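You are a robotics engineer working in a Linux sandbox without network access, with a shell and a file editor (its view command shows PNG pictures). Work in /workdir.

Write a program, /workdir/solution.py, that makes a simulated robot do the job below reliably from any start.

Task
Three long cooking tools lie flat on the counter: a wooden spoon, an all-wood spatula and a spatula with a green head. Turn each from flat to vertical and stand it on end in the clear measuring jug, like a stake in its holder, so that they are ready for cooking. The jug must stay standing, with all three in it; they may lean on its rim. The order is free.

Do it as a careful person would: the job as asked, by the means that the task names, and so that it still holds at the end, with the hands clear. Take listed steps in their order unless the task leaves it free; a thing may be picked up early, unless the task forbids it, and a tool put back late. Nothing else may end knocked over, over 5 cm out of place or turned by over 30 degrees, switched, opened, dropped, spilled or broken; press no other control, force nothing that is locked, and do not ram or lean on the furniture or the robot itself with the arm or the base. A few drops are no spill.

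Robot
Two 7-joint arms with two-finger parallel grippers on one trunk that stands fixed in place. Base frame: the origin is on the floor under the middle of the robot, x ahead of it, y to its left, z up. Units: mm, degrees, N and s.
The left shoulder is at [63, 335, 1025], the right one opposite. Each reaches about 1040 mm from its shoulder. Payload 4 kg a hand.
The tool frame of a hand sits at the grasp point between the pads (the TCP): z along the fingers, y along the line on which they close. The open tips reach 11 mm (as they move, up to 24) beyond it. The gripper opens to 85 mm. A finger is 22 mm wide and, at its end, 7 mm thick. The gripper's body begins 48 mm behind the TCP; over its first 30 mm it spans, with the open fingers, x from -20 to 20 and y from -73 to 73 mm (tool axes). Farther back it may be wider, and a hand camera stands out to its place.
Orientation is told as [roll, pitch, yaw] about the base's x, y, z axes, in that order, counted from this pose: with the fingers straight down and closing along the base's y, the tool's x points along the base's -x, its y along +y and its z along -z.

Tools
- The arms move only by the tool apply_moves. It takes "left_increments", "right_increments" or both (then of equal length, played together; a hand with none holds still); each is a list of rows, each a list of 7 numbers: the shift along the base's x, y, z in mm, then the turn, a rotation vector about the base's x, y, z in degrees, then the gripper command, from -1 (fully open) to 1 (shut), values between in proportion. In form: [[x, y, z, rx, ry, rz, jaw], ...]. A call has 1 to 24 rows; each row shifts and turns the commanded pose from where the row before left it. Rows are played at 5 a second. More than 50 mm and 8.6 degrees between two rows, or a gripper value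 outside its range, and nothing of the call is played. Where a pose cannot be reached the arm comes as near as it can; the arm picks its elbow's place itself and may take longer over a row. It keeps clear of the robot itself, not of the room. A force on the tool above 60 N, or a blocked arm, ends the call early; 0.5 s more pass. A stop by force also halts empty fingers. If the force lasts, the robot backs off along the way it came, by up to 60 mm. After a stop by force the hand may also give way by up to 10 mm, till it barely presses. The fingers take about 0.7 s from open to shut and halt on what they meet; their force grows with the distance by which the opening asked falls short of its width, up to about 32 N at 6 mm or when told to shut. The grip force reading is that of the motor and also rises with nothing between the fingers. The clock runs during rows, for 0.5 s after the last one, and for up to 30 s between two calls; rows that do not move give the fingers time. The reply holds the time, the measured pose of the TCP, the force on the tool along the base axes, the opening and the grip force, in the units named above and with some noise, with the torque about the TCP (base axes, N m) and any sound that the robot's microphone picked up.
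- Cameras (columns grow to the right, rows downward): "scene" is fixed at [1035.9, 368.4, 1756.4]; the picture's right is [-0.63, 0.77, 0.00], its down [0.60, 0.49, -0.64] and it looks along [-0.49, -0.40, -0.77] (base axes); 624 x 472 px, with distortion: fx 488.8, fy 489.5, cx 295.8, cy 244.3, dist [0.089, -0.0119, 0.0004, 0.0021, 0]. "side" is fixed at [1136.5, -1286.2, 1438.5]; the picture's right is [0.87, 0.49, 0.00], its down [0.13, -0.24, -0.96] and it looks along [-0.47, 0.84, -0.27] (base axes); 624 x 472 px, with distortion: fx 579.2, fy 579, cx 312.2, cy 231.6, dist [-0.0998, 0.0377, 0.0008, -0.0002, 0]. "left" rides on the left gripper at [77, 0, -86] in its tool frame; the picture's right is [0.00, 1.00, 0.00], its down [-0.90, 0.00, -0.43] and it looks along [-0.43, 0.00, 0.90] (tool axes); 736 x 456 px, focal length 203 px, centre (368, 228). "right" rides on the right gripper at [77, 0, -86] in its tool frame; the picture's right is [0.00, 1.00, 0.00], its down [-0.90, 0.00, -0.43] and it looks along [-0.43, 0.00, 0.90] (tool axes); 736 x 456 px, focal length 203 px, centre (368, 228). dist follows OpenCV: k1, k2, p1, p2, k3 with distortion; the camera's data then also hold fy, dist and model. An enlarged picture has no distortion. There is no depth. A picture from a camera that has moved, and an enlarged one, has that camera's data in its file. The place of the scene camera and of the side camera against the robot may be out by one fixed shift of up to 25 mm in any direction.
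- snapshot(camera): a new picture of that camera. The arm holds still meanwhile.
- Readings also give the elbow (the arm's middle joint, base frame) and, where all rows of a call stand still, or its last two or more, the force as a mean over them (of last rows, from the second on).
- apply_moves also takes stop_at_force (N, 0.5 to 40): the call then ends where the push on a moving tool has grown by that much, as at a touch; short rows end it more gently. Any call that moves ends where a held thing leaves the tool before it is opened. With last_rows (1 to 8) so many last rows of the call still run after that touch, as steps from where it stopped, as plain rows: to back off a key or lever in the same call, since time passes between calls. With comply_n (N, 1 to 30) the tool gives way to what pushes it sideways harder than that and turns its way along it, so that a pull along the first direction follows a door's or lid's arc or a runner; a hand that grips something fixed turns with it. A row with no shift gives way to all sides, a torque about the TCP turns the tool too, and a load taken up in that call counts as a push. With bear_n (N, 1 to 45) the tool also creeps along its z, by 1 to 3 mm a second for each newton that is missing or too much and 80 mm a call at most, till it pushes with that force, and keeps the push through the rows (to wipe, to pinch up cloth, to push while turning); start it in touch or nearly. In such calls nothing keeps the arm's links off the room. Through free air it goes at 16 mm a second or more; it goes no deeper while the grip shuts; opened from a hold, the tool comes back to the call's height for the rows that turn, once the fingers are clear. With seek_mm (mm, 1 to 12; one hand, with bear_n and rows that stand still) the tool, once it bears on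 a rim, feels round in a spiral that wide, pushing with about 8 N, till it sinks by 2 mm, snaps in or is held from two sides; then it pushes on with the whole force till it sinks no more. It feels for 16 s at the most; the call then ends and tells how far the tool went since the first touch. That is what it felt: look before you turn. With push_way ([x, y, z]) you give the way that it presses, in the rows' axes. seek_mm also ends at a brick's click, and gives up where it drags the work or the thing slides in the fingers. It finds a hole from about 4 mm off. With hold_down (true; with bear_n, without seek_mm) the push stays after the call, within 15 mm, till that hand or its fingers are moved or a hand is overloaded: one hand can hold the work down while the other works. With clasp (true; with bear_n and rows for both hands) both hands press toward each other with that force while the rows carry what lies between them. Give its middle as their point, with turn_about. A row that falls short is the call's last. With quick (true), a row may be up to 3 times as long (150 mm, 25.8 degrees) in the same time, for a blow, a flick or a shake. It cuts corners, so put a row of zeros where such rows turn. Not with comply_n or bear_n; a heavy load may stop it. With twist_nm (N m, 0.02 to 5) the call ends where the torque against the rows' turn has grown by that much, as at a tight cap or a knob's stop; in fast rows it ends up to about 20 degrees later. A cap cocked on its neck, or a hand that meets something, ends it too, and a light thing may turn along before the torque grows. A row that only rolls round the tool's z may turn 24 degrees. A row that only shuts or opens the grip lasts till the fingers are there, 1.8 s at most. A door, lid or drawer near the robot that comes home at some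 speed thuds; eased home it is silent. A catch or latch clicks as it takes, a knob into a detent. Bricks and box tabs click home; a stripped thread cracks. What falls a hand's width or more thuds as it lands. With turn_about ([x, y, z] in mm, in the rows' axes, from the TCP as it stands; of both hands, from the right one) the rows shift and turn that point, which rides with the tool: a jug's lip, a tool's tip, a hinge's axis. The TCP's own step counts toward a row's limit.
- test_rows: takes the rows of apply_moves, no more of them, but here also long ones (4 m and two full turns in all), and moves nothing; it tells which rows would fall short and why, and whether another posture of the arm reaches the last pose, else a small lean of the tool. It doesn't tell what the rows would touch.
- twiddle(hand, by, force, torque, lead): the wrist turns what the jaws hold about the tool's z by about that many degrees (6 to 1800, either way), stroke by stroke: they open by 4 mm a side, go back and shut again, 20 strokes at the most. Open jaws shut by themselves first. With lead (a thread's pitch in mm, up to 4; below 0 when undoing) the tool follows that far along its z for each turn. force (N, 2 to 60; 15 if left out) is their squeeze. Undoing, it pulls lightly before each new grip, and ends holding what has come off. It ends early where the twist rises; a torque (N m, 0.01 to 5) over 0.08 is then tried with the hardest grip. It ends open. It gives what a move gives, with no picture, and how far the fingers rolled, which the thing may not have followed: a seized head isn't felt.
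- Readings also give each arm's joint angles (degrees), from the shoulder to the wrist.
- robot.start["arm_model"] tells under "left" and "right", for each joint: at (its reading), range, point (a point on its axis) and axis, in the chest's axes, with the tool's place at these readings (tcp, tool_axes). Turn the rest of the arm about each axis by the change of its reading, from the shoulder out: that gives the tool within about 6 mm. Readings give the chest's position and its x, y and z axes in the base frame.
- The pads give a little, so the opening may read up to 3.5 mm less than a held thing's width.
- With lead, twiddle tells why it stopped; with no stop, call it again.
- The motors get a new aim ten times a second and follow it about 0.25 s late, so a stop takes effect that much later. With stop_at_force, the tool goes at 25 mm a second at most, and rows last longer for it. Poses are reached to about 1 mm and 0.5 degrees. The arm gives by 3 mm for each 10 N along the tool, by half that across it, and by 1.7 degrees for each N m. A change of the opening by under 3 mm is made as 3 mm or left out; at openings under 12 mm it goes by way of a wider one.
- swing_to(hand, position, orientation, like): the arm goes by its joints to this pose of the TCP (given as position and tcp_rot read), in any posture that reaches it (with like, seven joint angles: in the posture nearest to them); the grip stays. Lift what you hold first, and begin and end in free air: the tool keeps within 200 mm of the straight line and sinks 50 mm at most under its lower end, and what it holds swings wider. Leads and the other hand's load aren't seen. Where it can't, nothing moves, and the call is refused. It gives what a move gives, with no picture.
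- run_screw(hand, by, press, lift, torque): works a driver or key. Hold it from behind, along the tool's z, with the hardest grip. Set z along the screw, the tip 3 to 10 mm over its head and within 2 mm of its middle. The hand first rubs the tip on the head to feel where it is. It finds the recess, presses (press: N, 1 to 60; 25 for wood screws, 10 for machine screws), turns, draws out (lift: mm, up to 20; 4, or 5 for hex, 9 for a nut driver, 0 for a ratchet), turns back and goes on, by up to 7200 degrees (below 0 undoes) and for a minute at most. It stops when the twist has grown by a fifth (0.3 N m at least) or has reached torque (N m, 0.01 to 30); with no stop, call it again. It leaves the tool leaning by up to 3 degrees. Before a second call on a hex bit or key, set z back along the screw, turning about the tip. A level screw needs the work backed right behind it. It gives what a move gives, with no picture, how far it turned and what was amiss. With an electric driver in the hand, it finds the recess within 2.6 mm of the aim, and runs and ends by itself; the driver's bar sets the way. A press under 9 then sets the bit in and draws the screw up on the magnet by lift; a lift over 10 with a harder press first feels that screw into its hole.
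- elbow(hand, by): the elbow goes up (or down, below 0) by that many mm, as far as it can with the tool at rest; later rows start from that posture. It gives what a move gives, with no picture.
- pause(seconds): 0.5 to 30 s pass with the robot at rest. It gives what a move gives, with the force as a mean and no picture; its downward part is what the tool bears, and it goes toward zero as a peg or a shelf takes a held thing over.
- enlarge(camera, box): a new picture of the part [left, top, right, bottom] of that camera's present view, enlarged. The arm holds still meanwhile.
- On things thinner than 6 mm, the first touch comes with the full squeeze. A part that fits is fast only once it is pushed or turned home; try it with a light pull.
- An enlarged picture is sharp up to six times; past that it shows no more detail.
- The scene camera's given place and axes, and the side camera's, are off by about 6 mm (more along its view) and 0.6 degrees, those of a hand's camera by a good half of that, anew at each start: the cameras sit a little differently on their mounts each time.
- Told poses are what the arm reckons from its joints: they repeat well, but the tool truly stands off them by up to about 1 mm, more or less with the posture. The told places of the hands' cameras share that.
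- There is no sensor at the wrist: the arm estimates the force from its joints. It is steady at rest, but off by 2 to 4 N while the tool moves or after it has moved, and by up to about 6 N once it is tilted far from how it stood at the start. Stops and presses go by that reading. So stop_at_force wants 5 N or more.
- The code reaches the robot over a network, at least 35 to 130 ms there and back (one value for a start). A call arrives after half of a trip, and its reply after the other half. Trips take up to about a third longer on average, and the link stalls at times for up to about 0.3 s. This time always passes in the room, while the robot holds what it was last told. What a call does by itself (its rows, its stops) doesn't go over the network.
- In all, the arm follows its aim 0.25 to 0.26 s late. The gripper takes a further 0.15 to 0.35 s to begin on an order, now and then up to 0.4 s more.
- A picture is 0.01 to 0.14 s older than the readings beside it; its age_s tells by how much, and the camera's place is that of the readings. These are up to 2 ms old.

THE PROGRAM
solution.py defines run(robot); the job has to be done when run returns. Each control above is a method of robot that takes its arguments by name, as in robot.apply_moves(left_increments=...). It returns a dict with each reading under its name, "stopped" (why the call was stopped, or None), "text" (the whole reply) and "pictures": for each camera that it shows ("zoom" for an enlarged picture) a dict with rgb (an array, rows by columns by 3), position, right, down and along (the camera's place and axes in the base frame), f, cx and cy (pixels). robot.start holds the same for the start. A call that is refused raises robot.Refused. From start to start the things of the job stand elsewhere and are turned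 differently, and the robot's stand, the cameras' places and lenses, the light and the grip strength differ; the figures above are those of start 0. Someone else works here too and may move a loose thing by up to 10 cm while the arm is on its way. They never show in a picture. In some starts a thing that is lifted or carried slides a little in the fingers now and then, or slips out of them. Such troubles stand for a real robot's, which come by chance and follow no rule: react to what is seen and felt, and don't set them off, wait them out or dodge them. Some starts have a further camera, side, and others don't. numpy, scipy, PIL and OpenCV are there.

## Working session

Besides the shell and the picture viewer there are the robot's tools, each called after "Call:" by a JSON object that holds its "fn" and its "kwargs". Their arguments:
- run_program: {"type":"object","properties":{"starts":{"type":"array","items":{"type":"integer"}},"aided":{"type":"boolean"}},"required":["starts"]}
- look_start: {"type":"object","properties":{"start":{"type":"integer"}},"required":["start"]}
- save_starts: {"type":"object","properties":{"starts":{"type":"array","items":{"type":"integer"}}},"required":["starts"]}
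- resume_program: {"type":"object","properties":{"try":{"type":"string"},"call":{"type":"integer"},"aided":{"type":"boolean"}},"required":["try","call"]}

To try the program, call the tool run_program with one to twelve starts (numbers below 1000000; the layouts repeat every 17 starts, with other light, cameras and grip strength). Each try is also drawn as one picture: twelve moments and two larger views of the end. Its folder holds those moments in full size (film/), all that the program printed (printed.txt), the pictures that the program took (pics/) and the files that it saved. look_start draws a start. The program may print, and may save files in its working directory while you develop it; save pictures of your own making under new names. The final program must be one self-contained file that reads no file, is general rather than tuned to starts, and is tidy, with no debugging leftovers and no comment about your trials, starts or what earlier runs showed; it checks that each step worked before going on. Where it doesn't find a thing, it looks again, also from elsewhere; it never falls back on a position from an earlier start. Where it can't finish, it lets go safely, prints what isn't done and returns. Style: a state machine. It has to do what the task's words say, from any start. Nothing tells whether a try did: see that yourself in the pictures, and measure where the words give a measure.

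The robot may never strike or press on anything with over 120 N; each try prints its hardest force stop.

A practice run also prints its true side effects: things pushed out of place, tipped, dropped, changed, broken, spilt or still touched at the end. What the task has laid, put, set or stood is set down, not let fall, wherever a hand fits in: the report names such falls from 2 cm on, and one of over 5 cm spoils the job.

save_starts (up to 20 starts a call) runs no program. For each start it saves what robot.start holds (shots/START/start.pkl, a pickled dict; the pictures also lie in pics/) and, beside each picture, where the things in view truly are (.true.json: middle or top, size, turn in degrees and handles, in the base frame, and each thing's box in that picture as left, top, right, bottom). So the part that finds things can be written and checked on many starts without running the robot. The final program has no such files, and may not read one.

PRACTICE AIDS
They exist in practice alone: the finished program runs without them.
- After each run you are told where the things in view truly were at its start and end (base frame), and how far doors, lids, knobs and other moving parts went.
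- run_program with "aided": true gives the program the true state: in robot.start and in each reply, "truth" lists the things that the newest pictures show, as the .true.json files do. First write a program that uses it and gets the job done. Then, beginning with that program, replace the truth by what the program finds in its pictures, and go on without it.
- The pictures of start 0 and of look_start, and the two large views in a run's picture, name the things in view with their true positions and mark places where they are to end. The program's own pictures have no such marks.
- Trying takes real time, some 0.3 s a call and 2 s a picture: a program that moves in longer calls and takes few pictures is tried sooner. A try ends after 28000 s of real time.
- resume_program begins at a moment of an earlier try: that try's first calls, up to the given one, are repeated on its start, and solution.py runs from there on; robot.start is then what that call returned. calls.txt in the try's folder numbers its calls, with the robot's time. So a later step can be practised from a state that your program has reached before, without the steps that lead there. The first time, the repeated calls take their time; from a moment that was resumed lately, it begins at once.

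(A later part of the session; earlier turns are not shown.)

View /tmp/s.png

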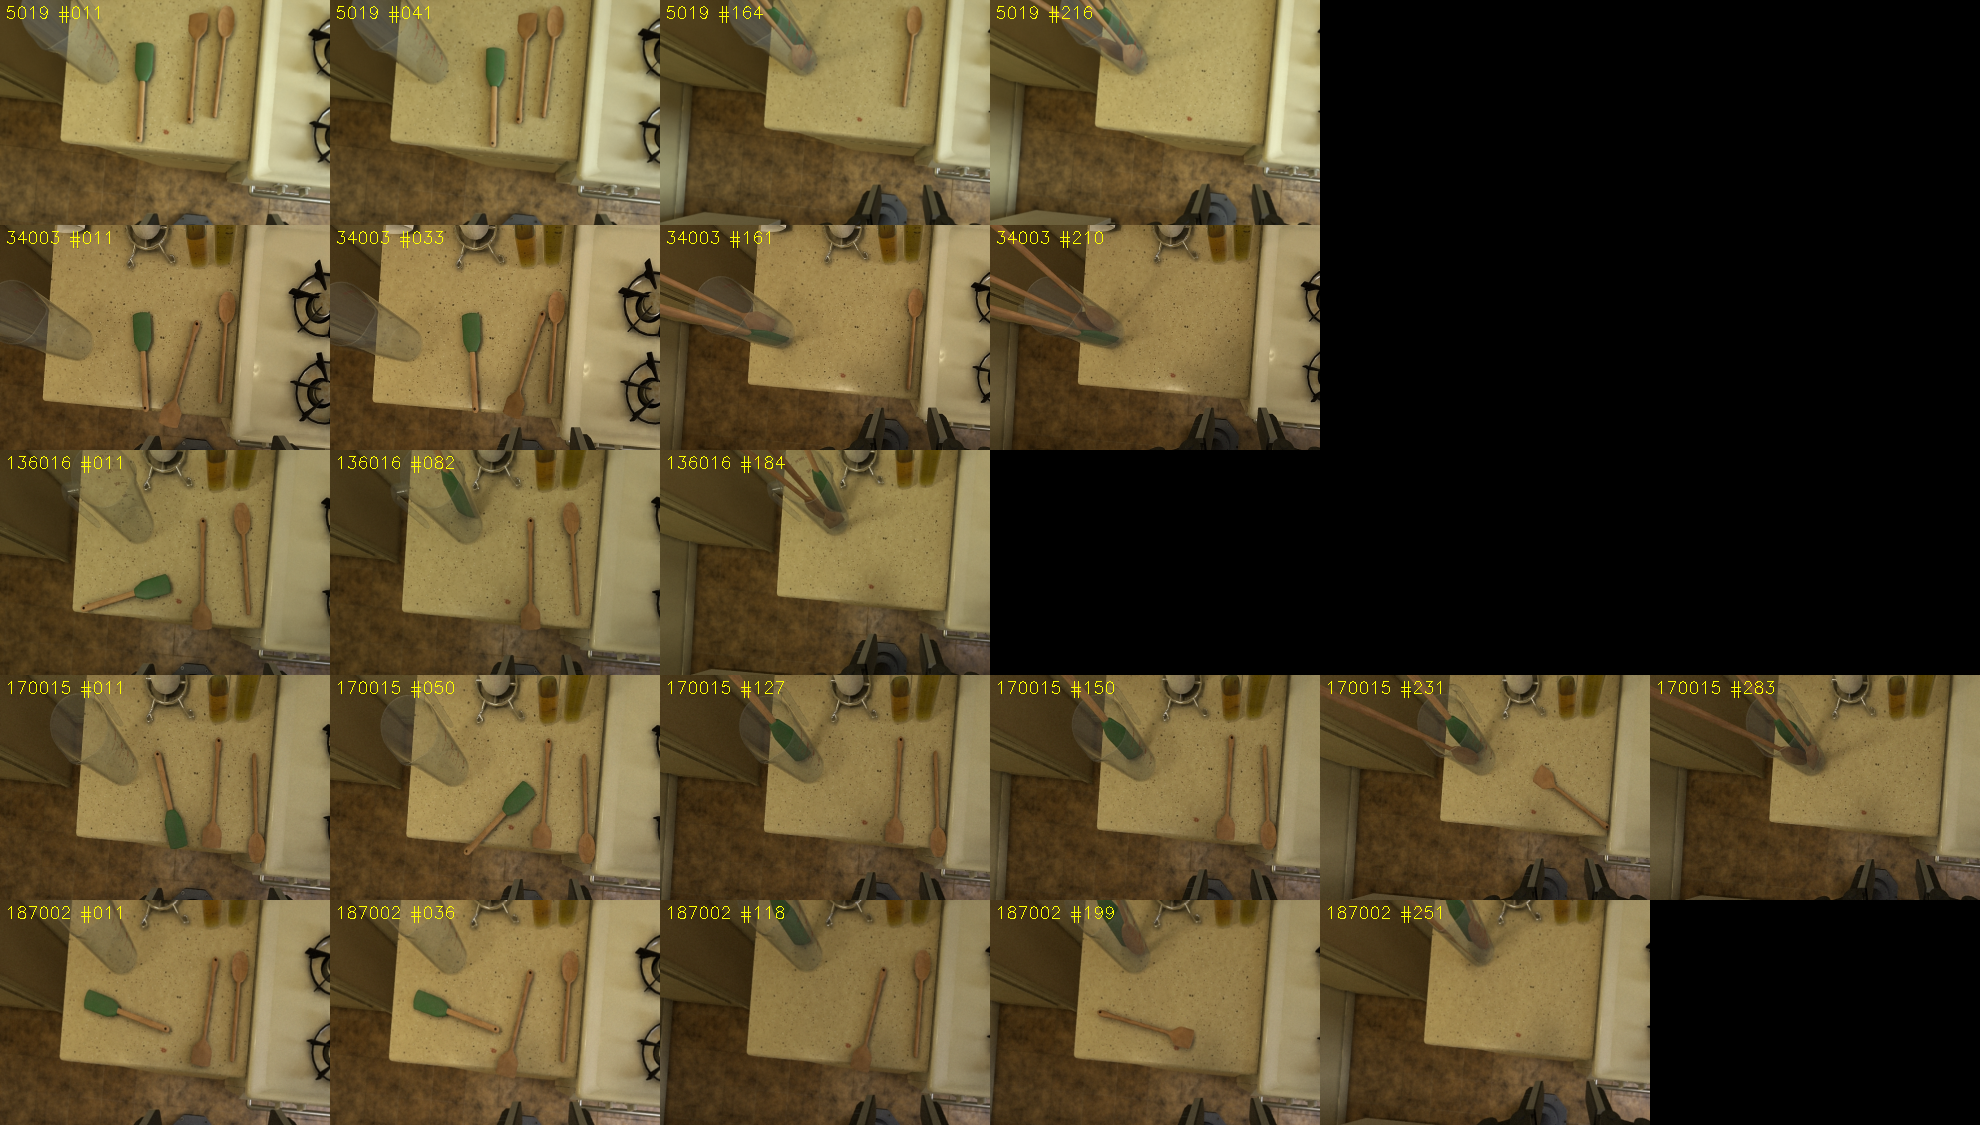

